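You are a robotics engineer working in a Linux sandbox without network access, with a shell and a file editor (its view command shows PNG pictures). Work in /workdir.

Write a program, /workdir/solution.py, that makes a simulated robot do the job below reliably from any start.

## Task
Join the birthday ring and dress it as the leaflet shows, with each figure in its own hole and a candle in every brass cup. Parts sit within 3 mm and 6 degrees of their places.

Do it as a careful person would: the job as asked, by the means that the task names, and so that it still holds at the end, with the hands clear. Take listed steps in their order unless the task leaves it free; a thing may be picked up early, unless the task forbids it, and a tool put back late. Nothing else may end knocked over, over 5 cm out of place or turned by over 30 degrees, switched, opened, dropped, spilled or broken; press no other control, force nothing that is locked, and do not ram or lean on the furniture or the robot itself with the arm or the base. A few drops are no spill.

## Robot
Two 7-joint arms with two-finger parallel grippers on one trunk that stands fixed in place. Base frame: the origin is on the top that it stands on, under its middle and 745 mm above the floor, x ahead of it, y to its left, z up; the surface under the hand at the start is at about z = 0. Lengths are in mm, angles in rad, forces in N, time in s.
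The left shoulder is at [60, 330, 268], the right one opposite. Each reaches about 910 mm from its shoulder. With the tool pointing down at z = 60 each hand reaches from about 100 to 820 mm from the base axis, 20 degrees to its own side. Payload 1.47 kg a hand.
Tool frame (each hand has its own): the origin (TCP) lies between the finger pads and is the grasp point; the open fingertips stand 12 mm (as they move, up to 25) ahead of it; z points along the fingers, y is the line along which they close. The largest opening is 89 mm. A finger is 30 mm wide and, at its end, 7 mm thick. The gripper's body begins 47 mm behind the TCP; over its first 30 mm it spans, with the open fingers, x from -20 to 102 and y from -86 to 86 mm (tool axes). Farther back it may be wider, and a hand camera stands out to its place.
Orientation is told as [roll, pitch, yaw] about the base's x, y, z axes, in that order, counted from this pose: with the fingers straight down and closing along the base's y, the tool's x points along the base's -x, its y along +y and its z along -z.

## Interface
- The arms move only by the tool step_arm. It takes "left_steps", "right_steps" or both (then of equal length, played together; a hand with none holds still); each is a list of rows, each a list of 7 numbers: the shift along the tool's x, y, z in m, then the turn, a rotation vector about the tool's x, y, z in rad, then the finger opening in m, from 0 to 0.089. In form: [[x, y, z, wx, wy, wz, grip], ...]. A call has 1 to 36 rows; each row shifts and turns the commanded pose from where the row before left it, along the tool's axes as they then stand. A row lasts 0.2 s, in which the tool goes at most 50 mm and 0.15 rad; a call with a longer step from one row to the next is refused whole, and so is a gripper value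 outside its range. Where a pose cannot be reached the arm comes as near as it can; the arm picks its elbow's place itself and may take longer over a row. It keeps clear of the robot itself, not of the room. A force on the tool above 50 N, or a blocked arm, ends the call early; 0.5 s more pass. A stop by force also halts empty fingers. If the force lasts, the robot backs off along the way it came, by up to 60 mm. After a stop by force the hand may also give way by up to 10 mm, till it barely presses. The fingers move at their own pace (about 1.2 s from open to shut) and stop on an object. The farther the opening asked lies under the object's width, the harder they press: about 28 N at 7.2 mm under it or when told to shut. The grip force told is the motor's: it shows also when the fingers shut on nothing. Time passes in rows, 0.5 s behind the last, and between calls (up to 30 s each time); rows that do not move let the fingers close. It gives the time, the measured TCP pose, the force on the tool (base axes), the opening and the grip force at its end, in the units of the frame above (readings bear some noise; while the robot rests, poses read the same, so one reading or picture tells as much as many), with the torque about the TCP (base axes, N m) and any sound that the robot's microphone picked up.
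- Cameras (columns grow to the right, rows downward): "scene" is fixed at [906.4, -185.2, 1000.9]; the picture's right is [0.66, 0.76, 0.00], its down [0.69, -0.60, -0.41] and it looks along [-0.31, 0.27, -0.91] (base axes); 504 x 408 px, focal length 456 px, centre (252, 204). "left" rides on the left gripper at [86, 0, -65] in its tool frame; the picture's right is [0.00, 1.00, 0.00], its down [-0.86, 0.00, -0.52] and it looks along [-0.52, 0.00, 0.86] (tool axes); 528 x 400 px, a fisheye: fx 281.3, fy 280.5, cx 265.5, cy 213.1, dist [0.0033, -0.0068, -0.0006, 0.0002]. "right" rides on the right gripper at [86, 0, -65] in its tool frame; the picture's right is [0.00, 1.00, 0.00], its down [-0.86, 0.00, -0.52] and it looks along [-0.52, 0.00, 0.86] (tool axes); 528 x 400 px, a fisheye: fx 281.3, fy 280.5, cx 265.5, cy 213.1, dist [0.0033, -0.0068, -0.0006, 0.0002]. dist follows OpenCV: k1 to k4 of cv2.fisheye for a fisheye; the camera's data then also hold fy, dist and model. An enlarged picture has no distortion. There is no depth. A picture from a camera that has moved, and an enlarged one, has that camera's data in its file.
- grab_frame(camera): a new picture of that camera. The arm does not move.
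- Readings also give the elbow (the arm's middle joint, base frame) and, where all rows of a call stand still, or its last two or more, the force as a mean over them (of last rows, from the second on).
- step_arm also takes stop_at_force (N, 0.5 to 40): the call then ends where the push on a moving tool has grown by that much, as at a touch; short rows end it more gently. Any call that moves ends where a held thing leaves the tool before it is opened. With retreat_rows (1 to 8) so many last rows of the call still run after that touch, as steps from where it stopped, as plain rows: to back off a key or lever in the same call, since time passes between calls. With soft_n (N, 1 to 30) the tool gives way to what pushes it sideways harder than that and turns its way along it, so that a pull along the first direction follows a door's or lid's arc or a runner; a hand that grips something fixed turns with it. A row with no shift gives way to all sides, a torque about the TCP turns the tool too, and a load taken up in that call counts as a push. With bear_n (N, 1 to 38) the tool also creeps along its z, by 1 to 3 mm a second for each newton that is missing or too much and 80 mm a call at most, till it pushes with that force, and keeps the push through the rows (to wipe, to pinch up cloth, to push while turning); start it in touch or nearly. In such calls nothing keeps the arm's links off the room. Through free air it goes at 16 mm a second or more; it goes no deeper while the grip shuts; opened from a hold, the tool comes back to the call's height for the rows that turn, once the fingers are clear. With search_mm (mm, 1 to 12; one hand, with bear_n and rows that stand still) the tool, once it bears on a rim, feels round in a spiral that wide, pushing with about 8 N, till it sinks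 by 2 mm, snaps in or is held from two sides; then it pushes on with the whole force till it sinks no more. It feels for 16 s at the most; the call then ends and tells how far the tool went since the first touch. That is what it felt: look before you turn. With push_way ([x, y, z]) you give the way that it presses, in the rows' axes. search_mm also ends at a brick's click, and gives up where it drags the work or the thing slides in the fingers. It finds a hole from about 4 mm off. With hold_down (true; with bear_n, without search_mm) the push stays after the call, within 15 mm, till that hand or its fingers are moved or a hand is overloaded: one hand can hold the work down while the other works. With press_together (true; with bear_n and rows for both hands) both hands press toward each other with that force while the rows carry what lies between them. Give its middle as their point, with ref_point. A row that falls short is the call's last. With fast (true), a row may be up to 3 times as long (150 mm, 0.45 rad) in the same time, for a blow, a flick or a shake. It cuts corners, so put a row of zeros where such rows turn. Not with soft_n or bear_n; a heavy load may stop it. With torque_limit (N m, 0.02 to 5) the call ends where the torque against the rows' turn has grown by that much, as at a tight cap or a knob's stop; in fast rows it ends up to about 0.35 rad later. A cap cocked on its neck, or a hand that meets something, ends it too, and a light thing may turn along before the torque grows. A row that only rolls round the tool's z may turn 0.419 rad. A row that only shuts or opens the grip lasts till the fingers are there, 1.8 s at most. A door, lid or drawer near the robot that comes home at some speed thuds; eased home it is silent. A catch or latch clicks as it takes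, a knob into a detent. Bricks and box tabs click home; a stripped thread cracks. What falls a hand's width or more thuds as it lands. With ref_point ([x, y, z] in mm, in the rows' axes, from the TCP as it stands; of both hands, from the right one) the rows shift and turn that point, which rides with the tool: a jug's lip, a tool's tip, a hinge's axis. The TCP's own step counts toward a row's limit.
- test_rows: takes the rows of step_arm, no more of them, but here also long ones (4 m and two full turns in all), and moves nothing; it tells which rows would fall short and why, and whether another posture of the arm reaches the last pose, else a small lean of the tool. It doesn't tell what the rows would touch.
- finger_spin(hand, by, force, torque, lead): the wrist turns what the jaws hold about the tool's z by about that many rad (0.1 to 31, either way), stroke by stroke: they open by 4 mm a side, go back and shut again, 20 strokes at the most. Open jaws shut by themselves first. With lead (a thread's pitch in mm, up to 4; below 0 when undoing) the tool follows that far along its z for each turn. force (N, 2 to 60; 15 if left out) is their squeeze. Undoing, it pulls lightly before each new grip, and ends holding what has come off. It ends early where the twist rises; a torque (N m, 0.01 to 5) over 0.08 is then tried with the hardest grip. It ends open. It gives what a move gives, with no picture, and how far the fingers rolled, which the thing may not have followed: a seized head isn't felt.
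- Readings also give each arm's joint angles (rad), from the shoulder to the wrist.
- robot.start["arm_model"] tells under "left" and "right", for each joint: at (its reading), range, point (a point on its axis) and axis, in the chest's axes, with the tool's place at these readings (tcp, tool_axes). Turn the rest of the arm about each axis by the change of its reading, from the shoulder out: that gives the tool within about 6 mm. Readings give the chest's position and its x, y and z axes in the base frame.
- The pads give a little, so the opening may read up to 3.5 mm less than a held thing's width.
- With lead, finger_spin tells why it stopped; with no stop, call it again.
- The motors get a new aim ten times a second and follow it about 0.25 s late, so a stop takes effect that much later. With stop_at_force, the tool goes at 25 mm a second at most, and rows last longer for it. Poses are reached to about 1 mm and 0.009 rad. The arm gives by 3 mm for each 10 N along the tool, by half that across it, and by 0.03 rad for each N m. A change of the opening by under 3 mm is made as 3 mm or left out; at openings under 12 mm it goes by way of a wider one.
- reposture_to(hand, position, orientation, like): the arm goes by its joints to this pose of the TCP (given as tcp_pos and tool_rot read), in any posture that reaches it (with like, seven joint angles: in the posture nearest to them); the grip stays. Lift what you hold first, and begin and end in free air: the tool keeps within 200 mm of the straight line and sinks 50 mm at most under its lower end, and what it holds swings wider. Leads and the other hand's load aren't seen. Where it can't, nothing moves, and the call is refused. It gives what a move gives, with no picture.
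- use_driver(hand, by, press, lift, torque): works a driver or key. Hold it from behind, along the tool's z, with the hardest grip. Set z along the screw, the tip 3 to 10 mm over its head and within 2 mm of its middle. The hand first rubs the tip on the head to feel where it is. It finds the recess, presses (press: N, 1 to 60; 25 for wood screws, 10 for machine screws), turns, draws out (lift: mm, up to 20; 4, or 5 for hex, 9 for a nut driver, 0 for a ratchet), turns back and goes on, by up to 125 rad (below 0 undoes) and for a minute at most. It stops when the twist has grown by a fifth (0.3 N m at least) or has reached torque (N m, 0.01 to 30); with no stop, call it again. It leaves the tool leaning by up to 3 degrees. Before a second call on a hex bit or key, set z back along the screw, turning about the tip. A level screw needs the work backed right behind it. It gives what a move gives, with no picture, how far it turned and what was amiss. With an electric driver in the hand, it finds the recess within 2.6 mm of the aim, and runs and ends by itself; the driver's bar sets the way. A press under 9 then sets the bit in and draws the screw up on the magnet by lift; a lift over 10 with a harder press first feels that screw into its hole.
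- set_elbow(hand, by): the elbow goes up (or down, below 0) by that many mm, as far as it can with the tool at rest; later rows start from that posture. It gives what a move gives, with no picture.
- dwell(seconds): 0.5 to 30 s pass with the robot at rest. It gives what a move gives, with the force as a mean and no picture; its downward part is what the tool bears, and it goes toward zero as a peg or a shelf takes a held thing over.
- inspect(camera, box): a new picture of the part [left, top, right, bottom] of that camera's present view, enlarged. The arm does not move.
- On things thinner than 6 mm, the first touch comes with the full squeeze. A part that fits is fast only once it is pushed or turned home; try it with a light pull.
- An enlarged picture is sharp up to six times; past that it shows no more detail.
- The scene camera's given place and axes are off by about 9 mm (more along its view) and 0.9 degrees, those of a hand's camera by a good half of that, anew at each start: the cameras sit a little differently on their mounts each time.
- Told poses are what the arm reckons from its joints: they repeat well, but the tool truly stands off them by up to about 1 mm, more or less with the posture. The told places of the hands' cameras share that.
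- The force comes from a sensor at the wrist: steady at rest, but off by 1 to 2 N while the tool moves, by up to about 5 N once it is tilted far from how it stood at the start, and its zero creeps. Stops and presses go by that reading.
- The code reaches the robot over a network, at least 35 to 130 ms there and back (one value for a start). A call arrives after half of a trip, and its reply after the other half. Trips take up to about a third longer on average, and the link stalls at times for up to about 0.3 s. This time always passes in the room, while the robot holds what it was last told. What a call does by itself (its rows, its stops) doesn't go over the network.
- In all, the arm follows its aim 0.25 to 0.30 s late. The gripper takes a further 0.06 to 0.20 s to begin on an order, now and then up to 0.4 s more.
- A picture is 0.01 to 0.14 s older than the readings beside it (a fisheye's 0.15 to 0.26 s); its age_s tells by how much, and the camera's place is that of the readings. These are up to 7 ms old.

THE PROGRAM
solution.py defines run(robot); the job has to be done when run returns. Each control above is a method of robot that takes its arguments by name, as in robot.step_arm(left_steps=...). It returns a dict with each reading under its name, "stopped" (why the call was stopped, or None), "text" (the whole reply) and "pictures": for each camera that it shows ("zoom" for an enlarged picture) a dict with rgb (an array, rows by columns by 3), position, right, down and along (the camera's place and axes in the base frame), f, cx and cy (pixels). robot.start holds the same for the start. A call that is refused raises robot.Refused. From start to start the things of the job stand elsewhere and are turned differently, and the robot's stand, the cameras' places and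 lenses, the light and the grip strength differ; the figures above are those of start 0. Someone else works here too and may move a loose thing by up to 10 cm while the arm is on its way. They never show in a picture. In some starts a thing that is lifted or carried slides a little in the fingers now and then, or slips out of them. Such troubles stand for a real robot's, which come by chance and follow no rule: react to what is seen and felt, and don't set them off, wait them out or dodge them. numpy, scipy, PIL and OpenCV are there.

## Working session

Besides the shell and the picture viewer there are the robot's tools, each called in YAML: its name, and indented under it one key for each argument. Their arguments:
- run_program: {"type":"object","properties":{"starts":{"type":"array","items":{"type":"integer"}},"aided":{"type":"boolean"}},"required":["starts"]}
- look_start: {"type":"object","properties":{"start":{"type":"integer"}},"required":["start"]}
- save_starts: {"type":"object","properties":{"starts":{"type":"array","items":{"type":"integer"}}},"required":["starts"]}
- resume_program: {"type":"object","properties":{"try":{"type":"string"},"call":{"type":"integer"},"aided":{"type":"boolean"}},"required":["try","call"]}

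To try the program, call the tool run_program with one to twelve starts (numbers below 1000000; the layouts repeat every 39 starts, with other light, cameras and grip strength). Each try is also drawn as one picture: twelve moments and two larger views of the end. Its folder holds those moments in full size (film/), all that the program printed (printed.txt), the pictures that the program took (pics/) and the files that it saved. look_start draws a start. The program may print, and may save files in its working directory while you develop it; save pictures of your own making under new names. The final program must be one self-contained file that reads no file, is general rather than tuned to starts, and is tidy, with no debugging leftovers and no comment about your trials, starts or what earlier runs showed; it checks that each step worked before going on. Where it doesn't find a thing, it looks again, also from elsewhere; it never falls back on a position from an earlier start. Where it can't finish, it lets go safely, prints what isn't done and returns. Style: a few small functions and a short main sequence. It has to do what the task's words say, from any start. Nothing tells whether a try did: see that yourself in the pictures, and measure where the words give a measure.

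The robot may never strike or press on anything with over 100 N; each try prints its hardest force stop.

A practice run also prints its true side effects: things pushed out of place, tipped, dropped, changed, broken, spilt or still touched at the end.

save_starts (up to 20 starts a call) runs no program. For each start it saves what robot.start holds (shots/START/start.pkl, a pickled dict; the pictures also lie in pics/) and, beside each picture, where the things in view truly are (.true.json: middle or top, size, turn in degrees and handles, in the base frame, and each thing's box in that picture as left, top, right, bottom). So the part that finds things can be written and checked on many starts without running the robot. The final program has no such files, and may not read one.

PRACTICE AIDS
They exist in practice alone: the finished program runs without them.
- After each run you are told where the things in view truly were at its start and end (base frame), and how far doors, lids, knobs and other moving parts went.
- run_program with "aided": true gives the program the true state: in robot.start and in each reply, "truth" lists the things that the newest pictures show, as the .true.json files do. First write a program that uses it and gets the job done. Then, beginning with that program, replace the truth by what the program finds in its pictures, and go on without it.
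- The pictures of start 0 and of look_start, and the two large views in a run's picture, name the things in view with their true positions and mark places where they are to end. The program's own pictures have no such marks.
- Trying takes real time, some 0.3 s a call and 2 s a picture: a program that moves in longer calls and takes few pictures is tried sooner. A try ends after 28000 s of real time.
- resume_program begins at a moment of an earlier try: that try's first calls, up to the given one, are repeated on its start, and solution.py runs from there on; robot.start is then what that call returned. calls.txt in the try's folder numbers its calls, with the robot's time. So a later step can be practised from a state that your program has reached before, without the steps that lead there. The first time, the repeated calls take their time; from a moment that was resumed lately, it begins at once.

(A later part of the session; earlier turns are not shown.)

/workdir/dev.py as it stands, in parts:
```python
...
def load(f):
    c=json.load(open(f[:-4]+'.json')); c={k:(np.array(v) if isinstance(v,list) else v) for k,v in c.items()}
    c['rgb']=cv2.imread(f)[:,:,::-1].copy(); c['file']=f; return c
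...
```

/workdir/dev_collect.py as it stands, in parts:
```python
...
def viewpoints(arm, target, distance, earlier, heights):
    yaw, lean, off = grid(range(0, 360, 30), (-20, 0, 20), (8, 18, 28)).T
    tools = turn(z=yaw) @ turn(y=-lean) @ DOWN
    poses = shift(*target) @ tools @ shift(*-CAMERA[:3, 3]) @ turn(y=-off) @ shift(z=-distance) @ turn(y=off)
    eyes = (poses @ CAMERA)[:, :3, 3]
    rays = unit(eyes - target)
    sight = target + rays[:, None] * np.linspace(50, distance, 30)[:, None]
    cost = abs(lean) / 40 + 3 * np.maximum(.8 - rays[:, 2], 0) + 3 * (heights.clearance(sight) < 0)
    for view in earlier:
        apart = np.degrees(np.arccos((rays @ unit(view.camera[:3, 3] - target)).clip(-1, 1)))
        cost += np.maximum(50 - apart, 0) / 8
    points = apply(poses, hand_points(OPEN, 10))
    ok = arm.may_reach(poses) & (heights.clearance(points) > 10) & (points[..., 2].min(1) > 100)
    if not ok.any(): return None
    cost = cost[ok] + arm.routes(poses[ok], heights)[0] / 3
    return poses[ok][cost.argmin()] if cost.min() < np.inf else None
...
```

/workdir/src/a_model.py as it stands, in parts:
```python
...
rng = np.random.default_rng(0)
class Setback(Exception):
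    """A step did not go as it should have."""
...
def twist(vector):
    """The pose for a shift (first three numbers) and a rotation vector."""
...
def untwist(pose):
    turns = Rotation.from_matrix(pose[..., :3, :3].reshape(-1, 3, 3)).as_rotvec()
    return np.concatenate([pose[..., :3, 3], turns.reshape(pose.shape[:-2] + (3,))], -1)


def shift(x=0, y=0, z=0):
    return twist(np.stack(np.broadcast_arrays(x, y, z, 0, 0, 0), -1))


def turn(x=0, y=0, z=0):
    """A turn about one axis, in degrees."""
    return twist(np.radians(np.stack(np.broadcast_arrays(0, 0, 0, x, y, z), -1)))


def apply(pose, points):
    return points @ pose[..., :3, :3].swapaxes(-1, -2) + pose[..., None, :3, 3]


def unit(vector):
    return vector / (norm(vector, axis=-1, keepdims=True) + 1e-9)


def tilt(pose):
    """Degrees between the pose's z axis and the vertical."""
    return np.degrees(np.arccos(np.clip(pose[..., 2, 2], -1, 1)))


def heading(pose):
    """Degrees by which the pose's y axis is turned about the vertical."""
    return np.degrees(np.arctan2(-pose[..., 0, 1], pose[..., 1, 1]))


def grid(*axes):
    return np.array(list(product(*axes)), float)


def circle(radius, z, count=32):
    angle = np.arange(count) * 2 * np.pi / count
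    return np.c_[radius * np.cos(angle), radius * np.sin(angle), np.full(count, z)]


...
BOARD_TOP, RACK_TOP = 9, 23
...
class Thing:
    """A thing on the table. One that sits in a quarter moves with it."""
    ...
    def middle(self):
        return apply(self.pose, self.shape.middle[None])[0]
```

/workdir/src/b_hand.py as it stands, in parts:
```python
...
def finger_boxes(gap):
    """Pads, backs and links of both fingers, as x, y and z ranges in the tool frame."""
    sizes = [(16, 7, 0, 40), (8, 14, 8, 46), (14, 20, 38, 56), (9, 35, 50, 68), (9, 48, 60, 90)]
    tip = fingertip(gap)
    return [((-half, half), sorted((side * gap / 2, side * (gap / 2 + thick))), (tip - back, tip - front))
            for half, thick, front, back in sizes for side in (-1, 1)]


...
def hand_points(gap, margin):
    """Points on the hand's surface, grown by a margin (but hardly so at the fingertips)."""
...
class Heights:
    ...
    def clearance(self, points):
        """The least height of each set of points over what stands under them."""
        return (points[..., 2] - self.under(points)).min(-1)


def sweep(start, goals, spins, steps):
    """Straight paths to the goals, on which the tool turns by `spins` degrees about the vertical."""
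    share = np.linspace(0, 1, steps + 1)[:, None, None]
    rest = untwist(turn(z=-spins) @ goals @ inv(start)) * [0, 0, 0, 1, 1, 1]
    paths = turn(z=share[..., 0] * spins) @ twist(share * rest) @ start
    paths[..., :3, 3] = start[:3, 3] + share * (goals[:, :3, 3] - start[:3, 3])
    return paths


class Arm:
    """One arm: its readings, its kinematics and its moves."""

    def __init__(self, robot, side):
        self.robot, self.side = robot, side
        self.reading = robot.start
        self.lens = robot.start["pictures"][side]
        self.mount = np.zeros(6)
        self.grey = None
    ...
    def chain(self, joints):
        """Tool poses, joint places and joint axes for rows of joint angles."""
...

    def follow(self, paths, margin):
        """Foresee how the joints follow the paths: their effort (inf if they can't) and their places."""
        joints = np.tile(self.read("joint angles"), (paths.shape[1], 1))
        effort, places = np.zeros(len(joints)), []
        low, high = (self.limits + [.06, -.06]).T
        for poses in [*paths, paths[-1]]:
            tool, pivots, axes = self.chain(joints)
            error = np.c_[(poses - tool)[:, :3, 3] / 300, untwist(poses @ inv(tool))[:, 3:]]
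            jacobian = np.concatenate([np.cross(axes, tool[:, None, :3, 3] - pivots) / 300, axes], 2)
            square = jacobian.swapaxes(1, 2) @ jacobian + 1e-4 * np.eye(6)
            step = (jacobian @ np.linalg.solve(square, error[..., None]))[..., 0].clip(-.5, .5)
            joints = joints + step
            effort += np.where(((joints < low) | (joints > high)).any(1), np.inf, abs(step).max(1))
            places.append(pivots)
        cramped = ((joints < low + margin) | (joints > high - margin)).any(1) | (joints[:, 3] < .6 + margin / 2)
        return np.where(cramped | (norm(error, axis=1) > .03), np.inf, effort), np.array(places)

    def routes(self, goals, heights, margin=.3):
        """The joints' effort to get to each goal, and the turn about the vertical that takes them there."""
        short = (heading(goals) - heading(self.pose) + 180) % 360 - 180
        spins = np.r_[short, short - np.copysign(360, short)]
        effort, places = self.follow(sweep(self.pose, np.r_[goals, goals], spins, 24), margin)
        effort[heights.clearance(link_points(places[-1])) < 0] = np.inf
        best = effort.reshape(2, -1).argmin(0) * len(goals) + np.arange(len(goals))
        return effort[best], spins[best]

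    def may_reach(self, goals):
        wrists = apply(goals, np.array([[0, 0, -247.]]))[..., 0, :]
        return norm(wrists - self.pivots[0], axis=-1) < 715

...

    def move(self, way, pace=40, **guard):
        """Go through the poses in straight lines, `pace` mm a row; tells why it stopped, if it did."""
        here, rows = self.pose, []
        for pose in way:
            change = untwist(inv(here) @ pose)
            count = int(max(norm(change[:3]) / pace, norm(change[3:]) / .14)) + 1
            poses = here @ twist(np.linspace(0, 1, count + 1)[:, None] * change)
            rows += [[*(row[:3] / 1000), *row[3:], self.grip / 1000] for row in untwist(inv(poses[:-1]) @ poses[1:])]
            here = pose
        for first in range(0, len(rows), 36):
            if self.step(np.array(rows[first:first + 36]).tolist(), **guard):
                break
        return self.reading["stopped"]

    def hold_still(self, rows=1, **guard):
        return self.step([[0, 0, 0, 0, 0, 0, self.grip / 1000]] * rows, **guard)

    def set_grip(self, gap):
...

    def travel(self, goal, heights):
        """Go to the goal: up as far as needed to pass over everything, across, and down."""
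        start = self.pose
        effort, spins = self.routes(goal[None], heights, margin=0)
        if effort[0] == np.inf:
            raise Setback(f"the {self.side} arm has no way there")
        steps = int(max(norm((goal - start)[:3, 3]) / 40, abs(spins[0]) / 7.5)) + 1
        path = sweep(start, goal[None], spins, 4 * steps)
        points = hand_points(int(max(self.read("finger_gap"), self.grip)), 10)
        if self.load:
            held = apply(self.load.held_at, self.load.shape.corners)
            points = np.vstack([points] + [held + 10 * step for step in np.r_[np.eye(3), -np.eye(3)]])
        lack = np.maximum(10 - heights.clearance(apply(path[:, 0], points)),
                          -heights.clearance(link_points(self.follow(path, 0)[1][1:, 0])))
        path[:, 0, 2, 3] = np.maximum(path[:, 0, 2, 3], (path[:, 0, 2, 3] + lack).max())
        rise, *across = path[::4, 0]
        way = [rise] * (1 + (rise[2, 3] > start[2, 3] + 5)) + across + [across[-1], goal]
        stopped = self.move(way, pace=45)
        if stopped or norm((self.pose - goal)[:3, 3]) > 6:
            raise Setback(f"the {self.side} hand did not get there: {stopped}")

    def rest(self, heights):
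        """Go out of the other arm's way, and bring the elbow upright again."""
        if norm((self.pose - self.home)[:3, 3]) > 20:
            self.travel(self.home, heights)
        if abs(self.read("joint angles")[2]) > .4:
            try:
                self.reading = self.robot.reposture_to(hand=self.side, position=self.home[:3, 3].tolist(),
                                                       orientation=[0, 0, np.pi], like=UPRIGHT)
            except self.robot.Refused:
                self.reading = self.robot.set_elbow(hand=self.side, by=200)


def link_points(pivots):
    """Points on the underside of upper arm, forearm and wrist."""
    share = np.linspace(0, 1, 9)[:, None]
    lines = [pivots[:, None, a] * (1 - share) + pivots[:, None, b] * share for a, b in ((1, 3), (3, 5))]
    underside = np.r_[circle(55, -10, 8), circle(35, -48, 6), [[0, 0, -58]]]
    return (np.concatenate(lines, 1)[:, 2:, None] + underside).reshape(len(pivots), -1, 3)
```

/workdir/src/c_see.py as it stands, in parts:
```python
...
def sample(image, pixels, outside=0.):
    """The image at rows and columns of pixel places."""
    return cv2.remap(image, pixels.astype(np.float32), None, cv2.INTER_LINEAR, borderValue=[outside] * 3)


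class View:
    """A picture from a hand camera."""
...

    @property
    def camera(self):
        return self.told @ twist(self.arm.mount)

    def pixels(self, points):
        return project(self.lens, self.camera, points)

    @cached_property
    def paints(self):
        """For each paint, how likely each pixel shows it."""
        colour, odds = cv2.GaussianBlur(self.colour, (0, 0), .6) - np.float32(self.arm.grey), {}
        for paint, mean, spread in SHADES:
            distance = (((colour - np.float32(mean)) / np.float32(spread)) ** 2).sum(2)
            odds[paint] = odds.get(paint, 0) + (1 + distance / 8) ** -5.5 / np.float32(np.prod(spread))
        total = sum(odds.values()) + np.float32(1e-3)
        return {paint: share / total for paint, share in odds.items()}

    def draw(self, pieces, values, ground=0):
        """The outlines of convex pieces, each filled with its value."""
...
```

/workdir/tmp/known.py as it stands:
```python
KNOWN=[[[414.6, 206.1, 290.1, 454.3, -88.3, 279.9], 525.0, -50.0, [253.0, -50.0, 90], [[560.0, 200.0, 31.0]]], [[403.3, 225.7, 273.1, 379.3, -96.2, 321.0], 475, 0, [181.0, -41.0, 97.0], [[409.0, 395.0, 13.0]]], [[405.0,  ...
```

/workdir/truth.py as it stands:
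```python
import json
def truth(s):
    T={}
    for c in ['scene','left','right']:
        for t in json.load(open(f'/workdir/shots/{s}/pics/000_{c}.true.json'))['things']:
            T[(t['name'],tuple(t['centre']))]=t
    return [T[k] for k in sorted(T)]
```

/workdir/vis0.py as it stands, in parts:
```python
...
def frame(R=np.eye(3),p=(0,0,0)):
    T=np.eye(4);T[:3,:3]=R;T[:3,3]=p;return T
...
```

View /workdir/runs/015_start20/film.png

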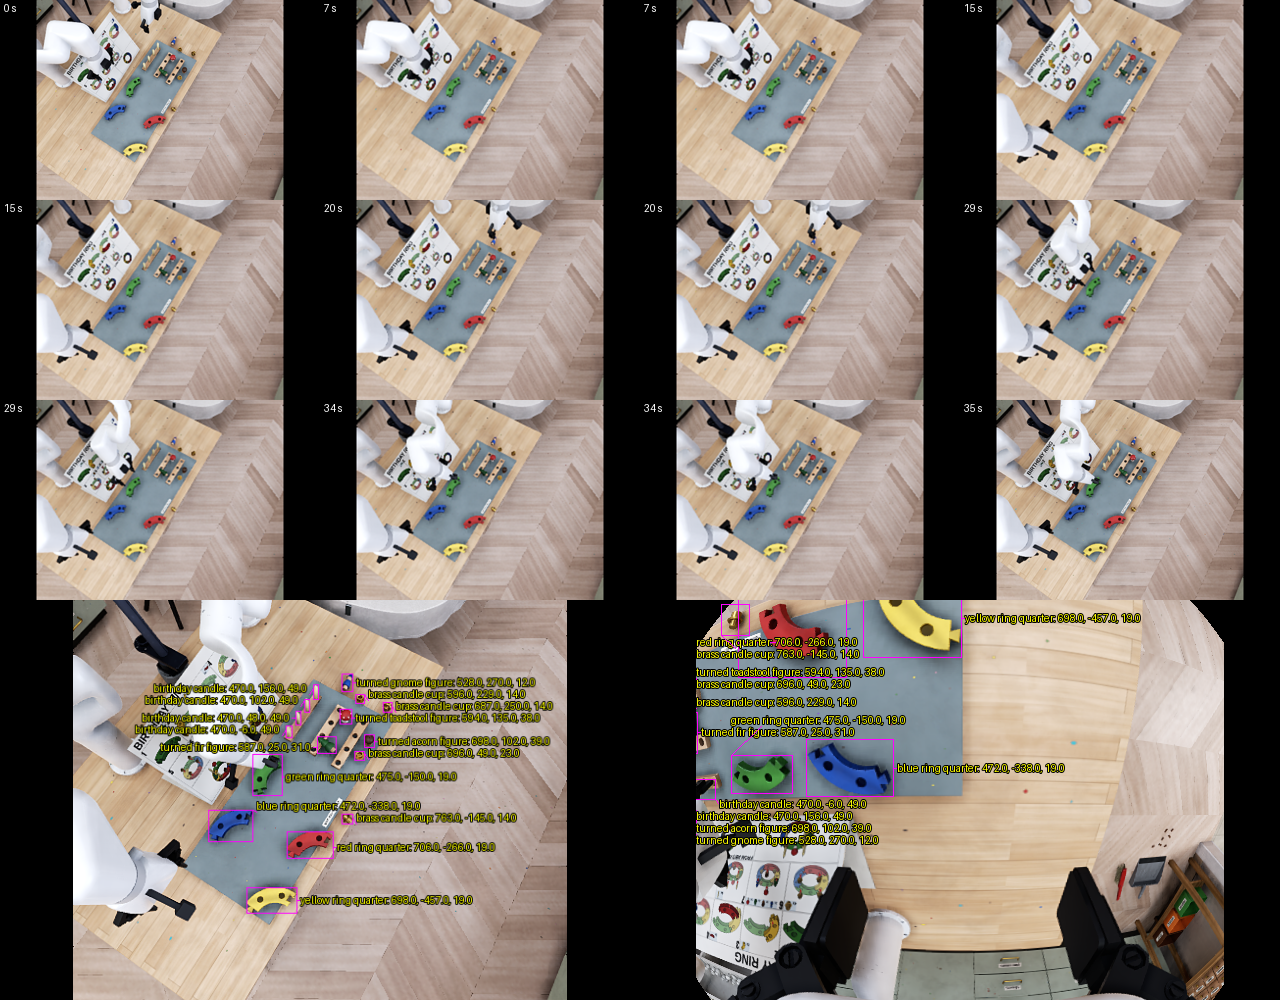

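```bash
cd /workdir && python3 - <<'EOF'
s=open('src/b_hand.py').read()
a=s.index("def sweep("); b=s.index("class Arm:")
s=s[:a]+'''def sweep(start, goals, long_way, steps):
    """Straight paths to the goals, on which the tool rolls the short or the long way round."""
    share = np.linspace(0, 1, steps + 1)[:, None, None]
    swings = swing(start[:3, 2], goals[:, :3, 2])
    rolls = heading(inv(twist(swings) @ start) @ goals)
    rolls -= long_way * np.copysign(360, rolls)
    paths = twist(share * swings) @ start @ turn(z=share[..., 0] * rolls)
    paths[..., :3, 3] = start[:3, 3] + share * (goals[:, :3, 3] - start[:3, 3])
    return paths


'''+s[b:]
a=s.index("    def follow("); b=s.index("    def may_reach")
s=s[:a]+'''    def follow(self, paths, margin):
        """Foresee how the joints follow the paths: their effort (inf if they can't) and their places."""
        joints = np.tile(self.read("joint angles"), (paths.shape[1], 1))
        effort, places = np.zeros(len(joints)), []
        low, high = (self.limits + [.06, -.06]).T
        low[3] = .45
        for poses in [*paths, paths[-1]]:
            tool, pivots, axes = self.chain(joints)
            error = np.c_[(poses - tool)[:, :3, 3] / 300, untwist(poses @ inv(tool))[:, 3:]]
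            jacobian = np.concatenate([np.cross(axes, tool[:, None, :3, 3] - pivots) / 300, axes], 2)
            square = jacobian.swapaxes(1, 2) @ jacobian + 1e-4 * np.eye(6)
            step = (jacobian @ np.linalg.solve(square, error[..., None]))[..., 0].clip(-.5, .5)
            joints = joints + step
            beyond = (joints < low) & (step < 0) | (joints > high) & (step > 0)
            effort += np.where((beyond & (abs(step) > .01)).any(1), np.inf, abs(step).max(1))
            places.append(pivots)
        cramped = ((joints < low + margin) | (joints > high - margin)).any(1)
        return np.where(cramped | (norm(error, axis=1) > .03), np.inf, effort), np.array(places)

    def efforts(self, goals, heights, margin=.3):
        """The joints' effort to get to each goal, the short way round and the long way."""
        long_way = np.repeat([0, 1], len(goals))
        effort, places = self.follow(sweep(self.pose, np.r_[goals, goals], long_way, 24), margin)
        return np.where(heights.clearance(link_points(places[-1])) < 0, np.inf, effort).reshape(2, -1)

'''+s[b:]
a=s.index("    def move("); b=s.index("    def hold_still")
s=s[:a]+'''    def move(self, way, pace=40, **guard):
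        """Go through the poses in straight lines, `pace` mm a row; tells why it stopped, if it did."""
        aims = []
        for here, there in zip([self.pose, *way], way):
            change = untwist(inv(here) @ there)
            count = int(max(norm(change[:3]) / pace, norm(change[3:]) / .125)) + 1
            aims += list(here @ twist(np.linspace(0, 1, count + 1)[1:, None] * change))
        for first in range(0, len(aims), 36):
            poses = np.array([self.pose, *aims[first:first + 36]])
            steps = untwist(inv(poses[:-1]) @ poses[1:]) * [.001, .001, .001, 1, 1, 1]
            stopped = self.step([[*step, self.grip / 1000] for step in steps.tolist()], **guard)
            miss = untwist(inv(self.pose) @ poses[-1])
            if stopped or norm(miss[:3]) > 6 or norm(miss[3:]) > .024:
                return stopped or "it fell short"
        return None

'''+s[b:]
a=s.index("    def travel("); b=s.index("    def rest")
s=s[:a]+'''    def travel(self, goal, heights):
        """Go to the goal: up as far as needed to pass over everything, across, and down."""
        start = self.pose
        long_way = self.efforts(goal[None], heights, margin=0).argmin()
        path = sweep(start, goal[None], long_way, 96)
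        points = hand_points(int(max(self.read("finger_gap"), self.grip)), 10)
        if self.load:
            held = apply(self.load.held_at, self.load.shape.corners)
            points = np.vstack([points] + [held + 10 * step for step in np.r_[np.eye(3), -np.eye(3)]])
        lack = np.maximum(10 - heights.clearance(apply(path[:, 0], points)),
                          -heights.clearance(link_points(self.follow(path, 0)[1][1:, 0])))
        path[:, 0, 2, 3] = np.maximum(path[:, 0, 2, 3], (path[:, 0, 2, 3] + lack).max())
        if self.follow(path[::2], 0)[0] == np.inf:
            raise Setback(f"the {self.side} arm has no way there")
        rows = (norm(untwist(inv(path[0, 0]) @ path[1, 0]).reshape(2, 3), axis=1) / [40, .12]).max() * 96
        rise, *across = path[np.rint(np.linspace(0, 96, int(rows) + 2)).astype(int), 0]
        stopped = self.move([rise] * (1 + (rise[2, 3] > start[2, 3] + 5)) + across + [across[-1], goal], pace=43)
        if stopped:
            raise Setback(f"the {self.side} hand did not get there: {stopped}")

'''+s[b:]
open('src/b_hand.py','w').write(s)
s=open('src/a_model.py').read()
s=s.replace('''def tilt(pose):''','''def swing(old, new):
    """The twist that turns one direction into another by the shortest way."""
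    axis = np.cross(old, new)
    angle = np.arctan2(norm(axis, axis=-1), (old * new).sum(-1))
    return np.concatenate([0 * axis, unit(axis) * angle[..., None]], -1)


def tilt(pose):''').replace('"""Degrees by which the pose\'s y axis is turned about the vertical."""','"""Degrees by which the pose is turned about z."""')
open('src/a_model.py','w').write(s)
EOF
sed -i 's/arm.routes(poses\[ok\], heights)\[0\]/arm.efforts(poses[ok], heights).min(0)/' dev_collect.py
cat >> src/c_see.py <<'EOF'


class Sight:
    """What one view shows of a thing, with the fingers and the other things allowed for."""
    UNSEEN = .4

    def __init__(self, view, thing, others):
        self.view, self.shape = view, thing.shape
        pieces = [(paint, apply(other.pose, corners)) for other in others
                  for paint, corners in other.shape.pieces if paint != "grey"]
        if thing is not view.arm.load:
            pieces += [("black", apply(view.tool, grid(*box))) for box in finger_boxes(view.gap)]
        tops = [999 if paint in thing.shape.paints else corners[:, 2].max() for paint, corners in pieces]
        self.cover = view.draw([corners for _, corners in pieces], tops, ground=-99)
        self.paint = sum(view.paints[paint] for paint in thing.shape.paints)
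        self.evidence = np.where(self.cover > 900, self.UNSEEN,
                                 np.maximum(self.paint, self.UNSEEN * (self.cover > RACK_TOP + 1))).astype(np.float32)

    def backing(self, poses):
        """For each pose, how much of the thing would lie on its own paint."""
        return sample(self.evidence, self.view.pixels(apply(poses, self.shape.cloud)), self.UNSEEN).mean(1)

    def outline(self, pose, spacing):
        """Points on the thing's edges in this view, with the way out of it in the picture."""
        pieces = [apply(pose, corners) for _, corners in self.shape.pieces]
        hulls = [corners[cv2.convexHull(np.float32(self.view.pixels(corners)), returnPoints=False)[:, 0]]
                 for corners in pieces]
        facing = (self.view.camera - pose)[:3, 3] @ pose[:3, 2] > 0
        loops = hulls + [apply(pose, rim) for rim in self.shape.rims if facing]
        starts, ends = np.vstack(loops), np.vstack([np.roll(loop, -1, 0) for loop in loops])
        lengths = norm(ends - starts, axis=1) + 1e-9
        marks = np.arange(0, lengths.sum() - 1e-6, spacing)
        edge = np.searchsorted(lengths.cumsum(), marks)
        points = ends[edge] + (starts - ends)[edge] * ((lengths.cumsum()[edge] - marks) / lengths[edge])[:, None]
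        outward = unit(self.view.pixels(ends) - self.view.pixels(starts))[edge] @ [[0, -1], [1, 0]]
        on_rim = edge >= sum(map(len, hulls))
        pixels = self.view.pixels(points)
        body = sample(self.view.draw(pieces, [1] * len(pieces)), (pixels + 2.2 * outward)[None])[0]
        clear = sample(self.cover, pixels[:, None] + [[[-2], [2]]] * outward[:, None], 999).max(1) < points[:, 2] + 1.5
        keep = clear & (on_rim | (body < .5))
        return points[keep], outward[keep], on_rim[keep]

    def edges(self, pose, reach):
        """Match the outline to edges within `reach` mm: points, normals, pixels found and their weights."""
        scale = self.view.lens["f"] / norm(self.view.camera[:3, 3] - apply(pose, self.shape.middle[None]))
        points, outward, on_rim = self.outline(pose, max(self.shape.radius / 40, 1.5 / scale))
        if len(points) < 8:
            return None
        pixels, reach = self.view.pixels(points), max(reach * scale, 1.5)
        offsets = np.arange(-np.ceil(reach) - 1.5, np.ceil(reach) + 1.6, .5)
        lines = pixels[:, None] + offsets[:, None] * outward[:, None]
        colour, paint = sample(self.view.colour, lines), sample(self.paint, lines - outward[:, None])
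        change = colour[:, 4:] - colour[:, :-4]
        strength = norm(change * [1, 1, .35], axis=2) * (.25 + .75 * paint[:, :-4]) * (1 - .6 * paint[:, 4:] ** 2 * 0)
        brightness = np.exp(colour[..., 2] - self.view.arm.grey[2])
        strength[on_rim] = np.maximum(brightness[:, 4:] - brightness[:, :-4], 0)[on_rim]
        offsets, rows = offsets[2:-2], np.arange(len(points))
        best = (strength * np.exp(-.5 * (offsets / reach) ** 2)).argmax(1).clip(1, len(offsets) - 2)
        before, peak, after = strength[rows, best - 1], strength[rows, best], strength[rows, best + 1]
        found = offsets[best] + (.25 * (before - after) / np.minimum(before - 2 * peak + after, -1e-6)).clip(-.5, .5)
        return points, outward / scale, pixels + found[:, None] * outward, (peak / .12).clip(0, 1) ** 2


def fit(sights, pose, frame, leeway, reaches=(4, 3, 2, 1.3, .8), mount_leeway=()):
    """Move the pose till its outlines lie on the edges in the pictures; gives it and how well they do.

    leeway is how freely it may shift and turn in `frame`. With mount_leeway the
    camera's seat on its hand is fitted, too.
    """
    arm, leeway = sights[0].view.arm, np.r_[leeway, mount_leeway]
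    mount, change, fitted, support = arm.mount, np.zeros(len(leeway)), pose, 0

    def misses(change, matches):
        moved = frame @ twist(change[:6]) @ inv(frame) @ pose @ inv(fitted)
        arm.mount = mount + change[6:] if mount_leeway else mount
        return np.concatenate([((view.pixels(apply(moved, points)) - found) * normals).sum(1)
                               for view, (points, normals, found, _) in matches])

    for reach in reaches:
        matches = [(sight.view, match) for sight in sights if (match := sight.edges(fitted, reach))]
        if not matches:
            return pose, 0
        weights, miss = np.concatenate([match[3] for _, match in matches]), misses(change, matches)
        slope = np.array([(misses(change + nudge, matches) - miss) * 1e4 for nudge in np.eye(len(change)) * 1e-4])
        step = np.zeros(len(change))
        for _ in range(3):
            weighted = slope * weights / (1 + ((miss + step @ slope) * 3 / reach) ** 2)
            step = -np.linalg.solve(weighted @ slope.T + np.diag(leeway ** -2.), weighted @ miss + change / leeway ** 2)
        change = change + step
        blur = np.concatenate([np.hypot(.35, .6 * norm(match[1], axis=1)) for _, match in matches])
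        support = np.mean(weights * np.exp(-.5 * (misses(change, matches) / blur) ** 2))
        fitted = frame @ twist(change[:6]) @ inv(frame) @ pose
    return fitted, support


def climb(sights, poses, frame, leeway, keep=24):
    """Jog the most promising poses till their paint is best backed; best first."""
    def backing(poses):
        return np.mean([sight.backing(poses) for sight in sights], 0)

    poses = poses[np.argsort(-backing(poses))[:keep]]
    for size in np.geomspace(1, .15, 12):
        jogs = twist(rng.normal(size=(10, len(poses), 6)) * leeway * size)
        frames = frame(poses)
        tries = np.r_[poses[None], frames @ jogs @ inv(frames) @ poses]
        scores = backing(tries.reshape(-1, 4, 4)).reshape(11, -1)
        poses = tries[scores.argmax(0), np.arange(len(poses))]
    order = np.argsort(-scores.max(0))
    return poses[order], scores.max(0)[order]
EOF
cat > off.py <<'EOF'
"""offline helpers"""
import glob,pickle,types,time,sys,subprocess
src=''.join(open(f).read() for f in sorted(glob.glob('/workdir/src/[a-z]_*.py'))); open('/workdir/tmp/cur.py','w').write(src)
sys.path.insert(0,'/workdir/tmp')
from cur import *
from truth import truth
from known import KNOWN
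class FakeArm(Arm):
    pose=None
    def read(s,n): return s.gap
def loadviews(s,pat='runs/01[45]_start%d'):
    st=pickle.load(open(f'shots/{s}/start.pkl','rb')); r=types.SimpleNamespace(start=st); arms={h:FakeArm(r,h) for h in('left','right')}; V=[]
    for tag,side,pic,tool,gap in pickle.load(open(glob.glob(pat%s)[0]+'/views.pkl','rb')):
        a=arms[side];a.pose=tool;a.gap=gap;v=View(pic,a);v.tag=tag;V.append(v)
    return arms,V
STARTS=[0,1,4,7,13,19,26,27,32,38]
def overlay(v,things,k=1):
    im=cv2.resize(v.lens['rgb'],None,fx=k,fy=k,interpolation=cv2.INTER_CUBIC)
    for t in things:
        if t.pose is None: continue
        P,N,_=Sight(v,t,[]).outline(t.pose,max(1.,t.shape.radius/100))
        for u in (v.pixels(P)+.5)*k-.5: cv2.circle(im,(int(u[0]*16),int(u[1]*16)),6,(255,0,255),-1,shift=4)
    return im
def sheet(ims,cols,name='tmp/a.png',scale=1):
    h=max(i.shape[0] for i in ims);w=max(i.shape[1] for i in ims);S=np.zeros((h*-(-len(ims)//cols),w*cols,3),np.uint8)
    for k,i in enumerate(ims): S[k//cols*h:k//cols*h+i.shape[0],k%cols*w:k%cols*w+i.shape[1]]=i
    cv2.imwrite(name,cv2.resize(S,None,fx=scale,fy=scale,interpolation=cv2.INTER_AREA)[...,::-1])
EOF
cat > e9.py <<'EOF'
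from off import *
ims=[];M={}
for s in STARTS:
    arms,V=loadviews(s);_,bx,by,lf,_=KNOWN[s];t0=time.time()
    for h,a in arms.items():
        o=[v for v in V if v.tag=='over' and v.arm is a][0]
        P=grid(range(400,650,10),range(-300,250,10),[9]);a.grey=np.median(sample(o.colour,o.pixels(P)[None])[0],0)
        g=Thing('green');g.pose=shift(bx-108.6,by,9)@turn(z=180)
        S=[Sight(v,g,[]) for v in V if v.tag=='green' and v.arm is a]
        g.pose,sc=fit(S,g.pose,g.pose,[9,9,1e-3,1e-5,1e-5,.1],(14,14,10,8,6,4,3,2,1,1,.7,.7),(6,6,6,.012,.012,.012))
        print(s,h,np.round(a.grey,2),np.round(g.pose[:2,3]-[bx,by],2),round(heading(g.pose)%360,2),round(sc,2),np.round(a.mount[:3],2),np.round(np.degrees(a.mount[3:]),2),round(time.time()-t0,1))
        M[s,h]=a.mount,a.grey
        if s==19 and h=='left': ims+=[overlay(x.view,[g]) for x in S]
sheet(ims,2);pickle.dump(M,open('tmp/mounts.pkl','wb'))
EOF
python3 e9.py
```

```text
0 left [-0.11 -0.06  5.  ] [-109.05    0.8 ] 180.15 0.77 [-6.98 -2.94  4.23] [ 0.49  0.13 -0.21] 1.0
0 right [-0.08 -0.02  5.01] [-108.81   -0.62] 180.48 0.74 [-2.69  1.62  3.47] [-0.11 -0.06 -0.32] 2.1
1 left [-0.1  -0.06  4.97] [-110.31    1.29] 180.24 0.72 [ 0.92  3.11 -8.37] [ 0.12 -0.09  0.1 ] 1.0
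1 right [-0.07 -0.02  4.96] [-108.74    0.12] 180.28 0.74 [1.25 2.19 5.86] [-0.33  0.48 -0.11] 2.0
4 left [-0.07 -0.02  5.04] [-109.7    -0.94] 179.72 0.7 [ 3.31 -2.54  2.17] [ 0.04 -0.08  0.11] 1.0
4 right [-0.09 -0.03  4.92] [-108.35   -0.86] 179.87 0.72 [ 3.12  1.2  -0.96] [-0.15  0.23 -0.44] 2.1
7 left [-0.1  -0.03  5.04] [-108.51   -1.12] 179.9 0.76 [ 4.32 -2.89 -1.3 ] [ 0.16 -0.45  0.04] 1.0
7 right [-0.16 -0.07  4.93] [-1.0935e+02 -5.0000e-02] 180.12 0.73 [-2.36 -1.23 -3.8 ] [ 0.42  0.29 -0.01] 2.1
13 left [-0.08 -0.    5.12] [-108.41    0.33] 180.01 0.74 [-0.57  3.61 -8.52] [ 0.28 -0.59 -0.2 ] 0.9
13 right [-0.12 -0.06  4.95] [-110.21    0.29] 180.15 0.75 [ 3.41 -0.19 -6.3 ] [-0.56  0.17 -0.4 ] 1.9
19 left [-0.13 -0.06  5.07] [-1.0939e+02  7.0000e-02] 180.57 0.73 [-1.66 -5.63 -1.41] [ 0.17  0.62 -0.22] 1.0
19 right [-0.11 -0.05  5.04] [-109.61    0.22] 180.22 0.74 [-2.    3.35 -8.12] [-0.31  0.23 -0.4 ] 1.9
26 left [-0.07 -0.03  4.97] [-108.16    0.55] 180.23 0.74 [ 0.14 -0.02  2.  ] [-0.34  0.27  0.03] 0.9
26 right [-0.07 -0.02  5.1 ] [-108.62    0.31] 180.1 0.75 [-0.89  0.47  3.26] [ 0.05 -0.15 -0.27] 1.8
27 left [-0.09 -0.05  5.04] [-108.27    0.94] 180.53 0.74 [ -2.26   5.19 -12.34] [0.26 0.08 0.03] 1.0
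27 right [-0.12 -0.06  4.96] [-108.15   -1.87] 180.16 0.72 [ 0.69  1.18 -7.44] [-0.    0.34 -0.16] 1.9
32 left [-0.06 -0.03  4.95] [-109.63    0.33] 180.12 0.76 [-3.02  0.92 -9.95] [ 0.14 -0.25 -0.07] 1.0
32 right [-0.12 -0.06  4.96] [-1.0819e+02 -3.0000e-02] 180.25 0.75 [  4.83  -0.86 -16.84] [ 0.14 -0.21 -0.11] 2.0
38 left [-0.06 -0.04  5.11] [-109.48   -0.36] 180.03 0.76 [-4.31 -1.84  4.07] [-0.39  0.15  0.  ] 1.0
38 right [-0.14 -0.09  4.99] [-1.0868e+02 -5.0000e-02] 180.06 0.76 [ 0.56 -3.27  0.57] [ 0.38  0.05 -0.27] 2.0
```

```bash
cd /workdir && sed -i 's/ \* (1 - .6 \* paint\[:, 4:\] \*\* 2 \* 0)//' src/c_see.py && cat > src/d_find.py <<'EOF'


# ------------------------------------------------------------ finding things

FLAT = np.array([1, 1, 1e-3, 1e-5, 1e-5, .02])
GOOD = .3


def centred(shape, poses):
    """Upright frames at the middles of a shape in these poses."""
    return shift(*np.moveaxis(apply(poses, shape.middle[None])[..., 0, :], -1, 0))


def quality(sights, pose, support):
    """How sure it is that the thing is there: its edges fit and its paint shows, from 0 to 1."""
    points, shown = apply(pose, sights[0].shape.cloud), []
    for sight in sights:
        pixels = sight.view.pixels(points)[None]
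        shown += list(sample(sight.paint, pixels)[sample(sight.cover, pixels, 999) < points[:, 2]])
    return np.sqrt(support * np.mean(shown)) if len(shown) > 30 else 0


def refine(sights, pose):
    """Fit a part freely, but take it as standing straight where it nearly does."""
    shape = sights[0].shape
    sights = [sight for sight in sights if sight.view.shows(centred(shape, pose)[:3, 3])]
    if not sights:
        return pose, 0
    pose, support = fit(sights, pose, centred(shape, pose), [3, 3, 3, .15, .15, .15])
    if tilt(pose) < 100 / shape.radius:
        frame = centred(shape, pose)
        straight = frame @ twist(swing(pose[:3, 2], np.eye(3)[2])) @ inv(frame) @ pose
        straight, as_good = fit(sights, straight, frame, [2, 2, 2, 1e-5, 1e-5, .05], (1.3, .8))
        if as_good > .95 * support:
            pose, support = straight, as_good
    return pose, quality(sights, pose, support)


def search_near(sights, spot, spread):
    """The best fit of a part about this spot, however it may stand or lie."""
    shape, count = sights[0].shape, 900
    sights = [sight for sight in sights if sight.view.shows(spot)]
    if not sights:
        return None, 0
    leans = (rng.uniform(0, 125, count) if shape.is_round else rng.normal(0, 12, count)) * (rng.random(count) < .7)
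    poses = (shift(*rng.normal(spot, spread, (count, 3)).T) @ turn(z=rng.uniform(0, 360, count)) @ turn(y=leans)
             @ turn(z=rng.uniform(0, 360, count)) @ shift(*-rng.choice(shape.cloud, count).T))
    poses = climb(sights, poses, np.r_[[5] * 3, [8 / shape.radius] * 3])
    flipped = poses[0] @ shift(*shape.middle) @ turn(x=180) @ shift(*-shape.middle)
    distinct = [flipped] if shape.is_round else []
    for pose in poses:
        if len(distinct) < 5 and all(norm((pose - other)[:3, 2::-2 if shape.is_round else -1][:, :1 if shape.is_round else 3]) > .4 for other in distinct):
            distinct.append(pose)
    return max((refine(sights, pose) for pose in distinct), key=lambda found: found[1])


def search(sights, board):
    """Look for a part all over the table."""
    spots = apply(board, grid(range(-300, 260, 5), range(-520, 520, 5), (13, 26, 48)))
    evidence = sum(sample(cv2.blur(sight.evidence, (5, 5)), sight.view.pixels(spots).reshape(-1, 3 * 208, 2),
                          Sight.UNSEEN) for sight in sights).ravel()
    best = None, 0
    for _ in range(4):
        spot = spots[evidence.argmax()]
        evidence[norm((spots - spot)[:, :2], axis=1) < 25] = 0
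        best = max(best, search_near(sights, spot, 4), key=lambda found: found[1])
        if best[1] > .6:
            break
    return best


def search_flat(sights, poses):
    """The best fit of something large that stands flat on the table."""
    pose = climb(sights, poses, 2 * FLAT * [8, 8, 1, 1, 1, 1])[0]
    pose, support = fit(sights, pose, centred(sights[0].shape, pose), 5 * FLAT, (16, 10, 6, 4, 3))
    return pose, quality(sights, pose, support)
EOF
python3 - <<'EOF'
s=open('src/c_see.py').read()
a=s.index("def climb(")
s=s[:a]+'''def climb(sights, poses, leeway):
    """Jog the most promising poses till their paint is best backed; the best come first."""
    def backing(poses):
        return sum(sight.backing(poses) for sight in sights)

    poses = poses[np.argsort(-backing(poses))[:24]]
    for size in np.geomspace(1, .15, 12):
        frames = centred(sights[0].shape, poses)
        jogs = twist(rng.normal(size=(10, len(poses), 6)) * leeway * size)
        tries = np.r_[poses[None], frames @ jogs @ inv(frames) @ poses]
        scores = backing(tries.reshape(-1, 4, 4)).reshape(11, -1)
        poses = tries[scores.argmax(0), np.arange(len(poses))]
    return poses[np.argsort(-scores.max(0))]
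'''
s=s.replace('''    @cached_property
    def paints''','''    def shows(self, point):
        pixel = self.pixels(point)
        return (pixel > 5).all() and (pixel < np.array(self.size[::-1]) - 5).all()

    @cached_property
    def paints''')
open('src/c_see.py','w').write(s)
s=open('src/d_find.py').read()
s=s.replace('''    for pose in poses:
        if len(distinct) < 5 and all(norm((pose - other)[:3, 2::-2 if shape.is_round else -1][:, :1 if shape.is_round else 3]) > .4 for other in distinct):
''','''    axis = 2 if shape.is_round else 0
    for pose in poses:
        if len(distinct) < 5 and all(norm((pose - other)[:3, axis]) > .4 for other in distinct):
''')
open('src/d_find.py','w').write(s)
EOF
cat > e10.py <<'EOF'
from off import *
from multiprocessing import Pool
M=pickle.load(open('tmp/mounts.pkl','rb'))
KINDS=['green','yellow','red','blue','toadstool','fir','gnome','acorn']+['cup']*4+['candle']*4
def match(t,T):
    key={'cup':'candle cup','candle':'birthday candle'}.get(t.kind,t.kind)
    c=[x for x in T if key in x['name']]
    if not c: return '?'
    mid=t.middle+(t.pose[:3,2]*2 if t.kind=='candle' else 0); x=min(c,key=lambda x:norm(mid-x['centre']))
    e=norm(mid-x['centre']); da=tilt(t.pose)-x['tilt']
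    return f"{'!!' if e>4 or abs(da)>12 else ''}{e:.1f}/{da:.0f}"
def one(s):
    cv2.setNumThreads(1)
    arms,V=loadviews(s);_,bx,by,lf,_=KNOWN[s];t0=time.time();T=truth(s)
    for h,a in arms.items(): a.mount,a.grey=M[s,h]
    W=[v for v in V if v.tag in('over','survey')]
    b,l=Thing('board'),Thing('leaflet')
    x,y=grid(range(380,700,20),range(-300,300,20)).T
    b.pose,q=search_flat([Sight(v,b,[]) for v in W],shift(x,y))
    x,y,z=grid(range(-330,-150,20),range(-200,200,20),(-10,0,10)).T
    l.pose,q2=search_flat([Sight(v,l,[]) for v in W],b.pose@shift(x,y)@turn(z=z))
    out=f"{s} board {np.round(b.pose[:2,3]-[bx,by],1)} {heading(b.pose):.1f} {q:.2f} leaf {np.round((l.pose@shift(-96))[:2,3]-lf[:2],1)} {heading(l.pose)+90-lf[2]:.1f} {q2:.2f}\n   "
    things=[b,l]
    for k in KINDS:
        t=Thing(k);t.pose,q=search([Sight(v,t,things) for v in W],b.pose);t.q=q
        out+=f"{k[:4]} {q:.2f} {match(t,T)} | "
        things.append(t)
    pickle.dump([(t.kind,t.pose) for t in things],open(f'tmp/world{s}.pkl','wb'))
    return out+f"{time.time()-t0:.0f}s"
if __name__=='__main__':
    for o in Pool(2).imap(one,[int(a) for a in sys.argv[1:]] or STARTS): print(o)
EOF
export OMP_NUM_THREADS=1; python3 e10.py
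```

```text
0 board [0.4 0.5] 0.1 0.47 leaf [-28.8   0.9] 7.6 0.36
   gree 0.73 1.0/3 | yell 0.57 0.3/0 | red 0.71 0.5/3 | blue 0.69 1.3/2 | toad 0.68 1.2/1 | fir 0.73 2.6/0 | gnom 0.70 1.3/0 | acor 0.64 1.8/0 | cup 0.57 !!1.5/171 | cup 0.66 !!429.3/51 | cup 0.55 !!0.8/22 | cup 0.55 !!3.2/50 | cand 0.58 1.6/0 | cand 0.54 3.3/3 | cand 0.56 2.5/0 | cand 0.48 !!4.2/6 | 59s
1 board [-17.7   1.7] -1.2 0.23 leaf [-84.2 161.9] 13.6 0.29
   gree 0.73 ? | yell 0.59 1.2/2 | red 0.71 1.5/0 | blue 0.69 0.2/0 | toad 0.68 1.0/6 | fir 0.61 3.1/0 | gnom 0.59 1.3/0 | acor 0.67 2.1/0 | cup 0.60 !!179.7/111 | cup 0.57 1.6/8 | cup 0.55 1.6/2 | cup 0.54 1.9/6 | cand 0.58 3.5/0 | cand 0.54 3.0/0 | cand 0.52 3.4/0 | cand 0.53 3.7/0 | 70s
4 board [ 0.5 -1.7] -0.1 0.40 leaf [-1.8  1.7] -0.5 0.39
   gree 0.65 ? | yell 0.61 1.2/0 | red 0.66 3.0/-2 | blue 0.63 1.7/7 | toad 0.67 2.5/7 | fir 0.68 2.1/0 | gnom 0.38 !!8.2/-79 | acor 0.59 1.7/3 | cup 0.56 !!3.9/14 | cup 0.55 !!3.3/47 | cup 0.51 !!2.8/41 | cup 0.69 !!302.3/37 | cand 0.57 2.3/0 | cand 0.56 2.7/0 | cand 0.55 2.5/0 | cand 0.53 2.6/0 | 65s
7 board [0.5 0.4] -0.2 0.45 leaf [-27.8  -8.4] 6.8 0.28
   gree 0.71 ? | yell 0.52 !!3.9/26 | red 0.61 2.8/3 | blue 0.55 3.4/6 | toad 0.61 3.0/5 | fir 0.64 1.3/1 | gnom 0.60 1.9/3 | acor 0.62 2.6/4 | cup 0.57 2.7/-1 | cup 0.62 !!443.1/24 | cup 0.53 !!1.7/55 | cup 0.52 2.3/2 | cand 0.60 3.3/0 | cand 0.60 3.1/0 | cand 0.59 3.6/0 | cand 0.65 !!473.8/82 | 64s
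13 board [-0.3  1.1] -0.1 0.43 leaf [-102.1  150.8] 21.6 0.25
   gree 0.67 1.2/3 | yell 0.59 2.0/0 | red 0.70 1.7/4 | blue 0.67 1.4/2 | toad 0.63 2.3/7 | fir 0.63 3.4/1 | gnom 0.61 0.6/0 | acor 0.65 1.9/0 | cup 0.56 1.5/0 | cup 0.55 !!2.0/126 | cup 0.54 !!2.6/23 | cup 0.53 !!3.0/18 | cand 0.58 2.9/0 | cand 0.55 3.5/0 | cand 0.55 3.4/0 | cand 0.40 !!10.2/17 | 61s
19 board [-0.1  1.7] 0.1 0.46 leaf [-69.4 139.3] 19.6 0.23
   gree 0.66 ? | yell 0.53 1.6/0 | red 0.61 0.4/1 | blue 0.58 1.6/5 | toad 0.65 3.0/6 | fir 0.65 1.5/4 | gnom 0.60 1.0/0 | acor 0.53 3.0/6 | cup 0.59 !!1.6/154 | cup 0.57 2.0/-10 | cup 0.76 !!281.3/-18 | cup 0.55 !!0.9/33 | cand 0.55 3.3/0 | cand 0.54 3.3/0 | cand 0.54 2.7/0 | cand 0.52 !!6.2/178 | 80s
26 board [1.4 1.4] 0.1 0.46 leaf [-73.  156.6] 29.1 0.25
   gree 0.71 ? | yell 0.57 1.1/0 | red 0.66 2.0/5 | blue 0.69 1.0/4 | toad 0.71 1.2/5 | fir 0.69 3.0/0 | gnom 0.50 2.0/1 | acor 0.66 1.5/4 | cup 0.56 3.6/12 | cup 0.51 !!1.4/56 | cup 0.47 !!1.7/15 | cup 0.48 1.5/7 | cand 0.60 3.2/0 | cand 0.57 2.2/0 | cand 0.58 3.2/-1 | cand 0.54 2.8/0 | 65s
27 board [ -70.2 -247. ] -11.7 0.16 leaf [-1.  -3.2] 0.5 0.40
   gree 0.67 ? | yell 0.54 1.8/0 | red 0.65 2.0/0 | blue 0.55 2.1/4 | toad 0.40 !!582.6/120 | fir 0.51 1.9/1 | gnom 0.37 !!308.1/-35 | acor 0.41 !!143.0/74 | cup 0.53 !!4.9/36 | cup 0.26 !!326.2/124 | cup 0.40 !!474.9/109 | cup 0.15 !!483.1/27 | cand 0.45 1.9/0 | cand 0.40 !!4.3/9 | cand 0.41 2.5/0 | cand 0.40 !!409.9/86 | 80s
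32 board [  36.2 -248.5] 6.5 0.19 leaf [-30.7  -7.5] -5.8 0.29
   gree 0.76 ? | yell 0.56 1.0/1 | red 0.73 1.2/0 | blue 0.70 0.4/2 | toad 0.74 0.6/0 | fir 0.70 0.9/1 | gnom 0.73 0.9/0 | acor 0.40 !!580.6/63 | cup 0.59 !!1.4/171 | cup 0.70 !!461.9/87 | cup 0.56 !!0.9/165 | cup 0.52 !!441.6/17 | cand 0.59 2.5/0 | cand 0.55 2.4/0 | cand 0.54 3.0/0 | cand 0.43 !!416.9/84 | 66s
38 board [  22.8 -246.5] 4.5 0.21 leaf [-103.2 -182.5] -19.4 0.29
   gree 0.71 ? | yell 0.47 !!13.2/25 | red 0.72 0.8/0 | blue 0.68 0.5/1 | toad 0.71 1.7/4 | fir 0.76 2.5/1 | gnom 0.29 !!347.9/-40 | acor 0.26 !!433.8/91 | cup 0.64 !!326.0/111 | cup 0.69 !!364.4/73 | cup 0.63 !!405.0/97 | cup 0.60 2.5/9 | cand 0.57 2.7/0 | cand 0.52 2.8/0 | cand 0.51 2.7/0 | cand 0.28 !!530.6/97 | 70s
```

```bash
cd /workdir && cat > e11.py <<'EOF'
from off import *
M=pickle.load(open('tmp/mounts.pkl','rb'))
COL=dict(grey=(110,110,130),paper=(255,255,255),wood=(200,160,120),wax=(255,0,255),green=(0,200,0),blue=(0,0,255),red=(255,0,0),yellow=(255,255,0),brass=(0,255,255),brown=(255,120,0),black=(0,0,0),other=(60,0,60))
def paintim(v): return sum(p[...,None]*np.float32(COL[k]) for k,p in v.paints.items()).clip(0,255).astype(np.uint8)
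if __name__=='__main__':
  ims=[]
  for s,i in ((38,0),(32,5),(7,7)):
    arms,V=loadviews(s)
    for h,a in arms.items(): a.mount,a.grey=M[s,h]
    ims+=[V[i].lens['rgb'],paintim(V[i])]
  sheet(ims[::2]+ims[1::2],3)
EOF
python3 e11.py
```

```text
(no output)
```

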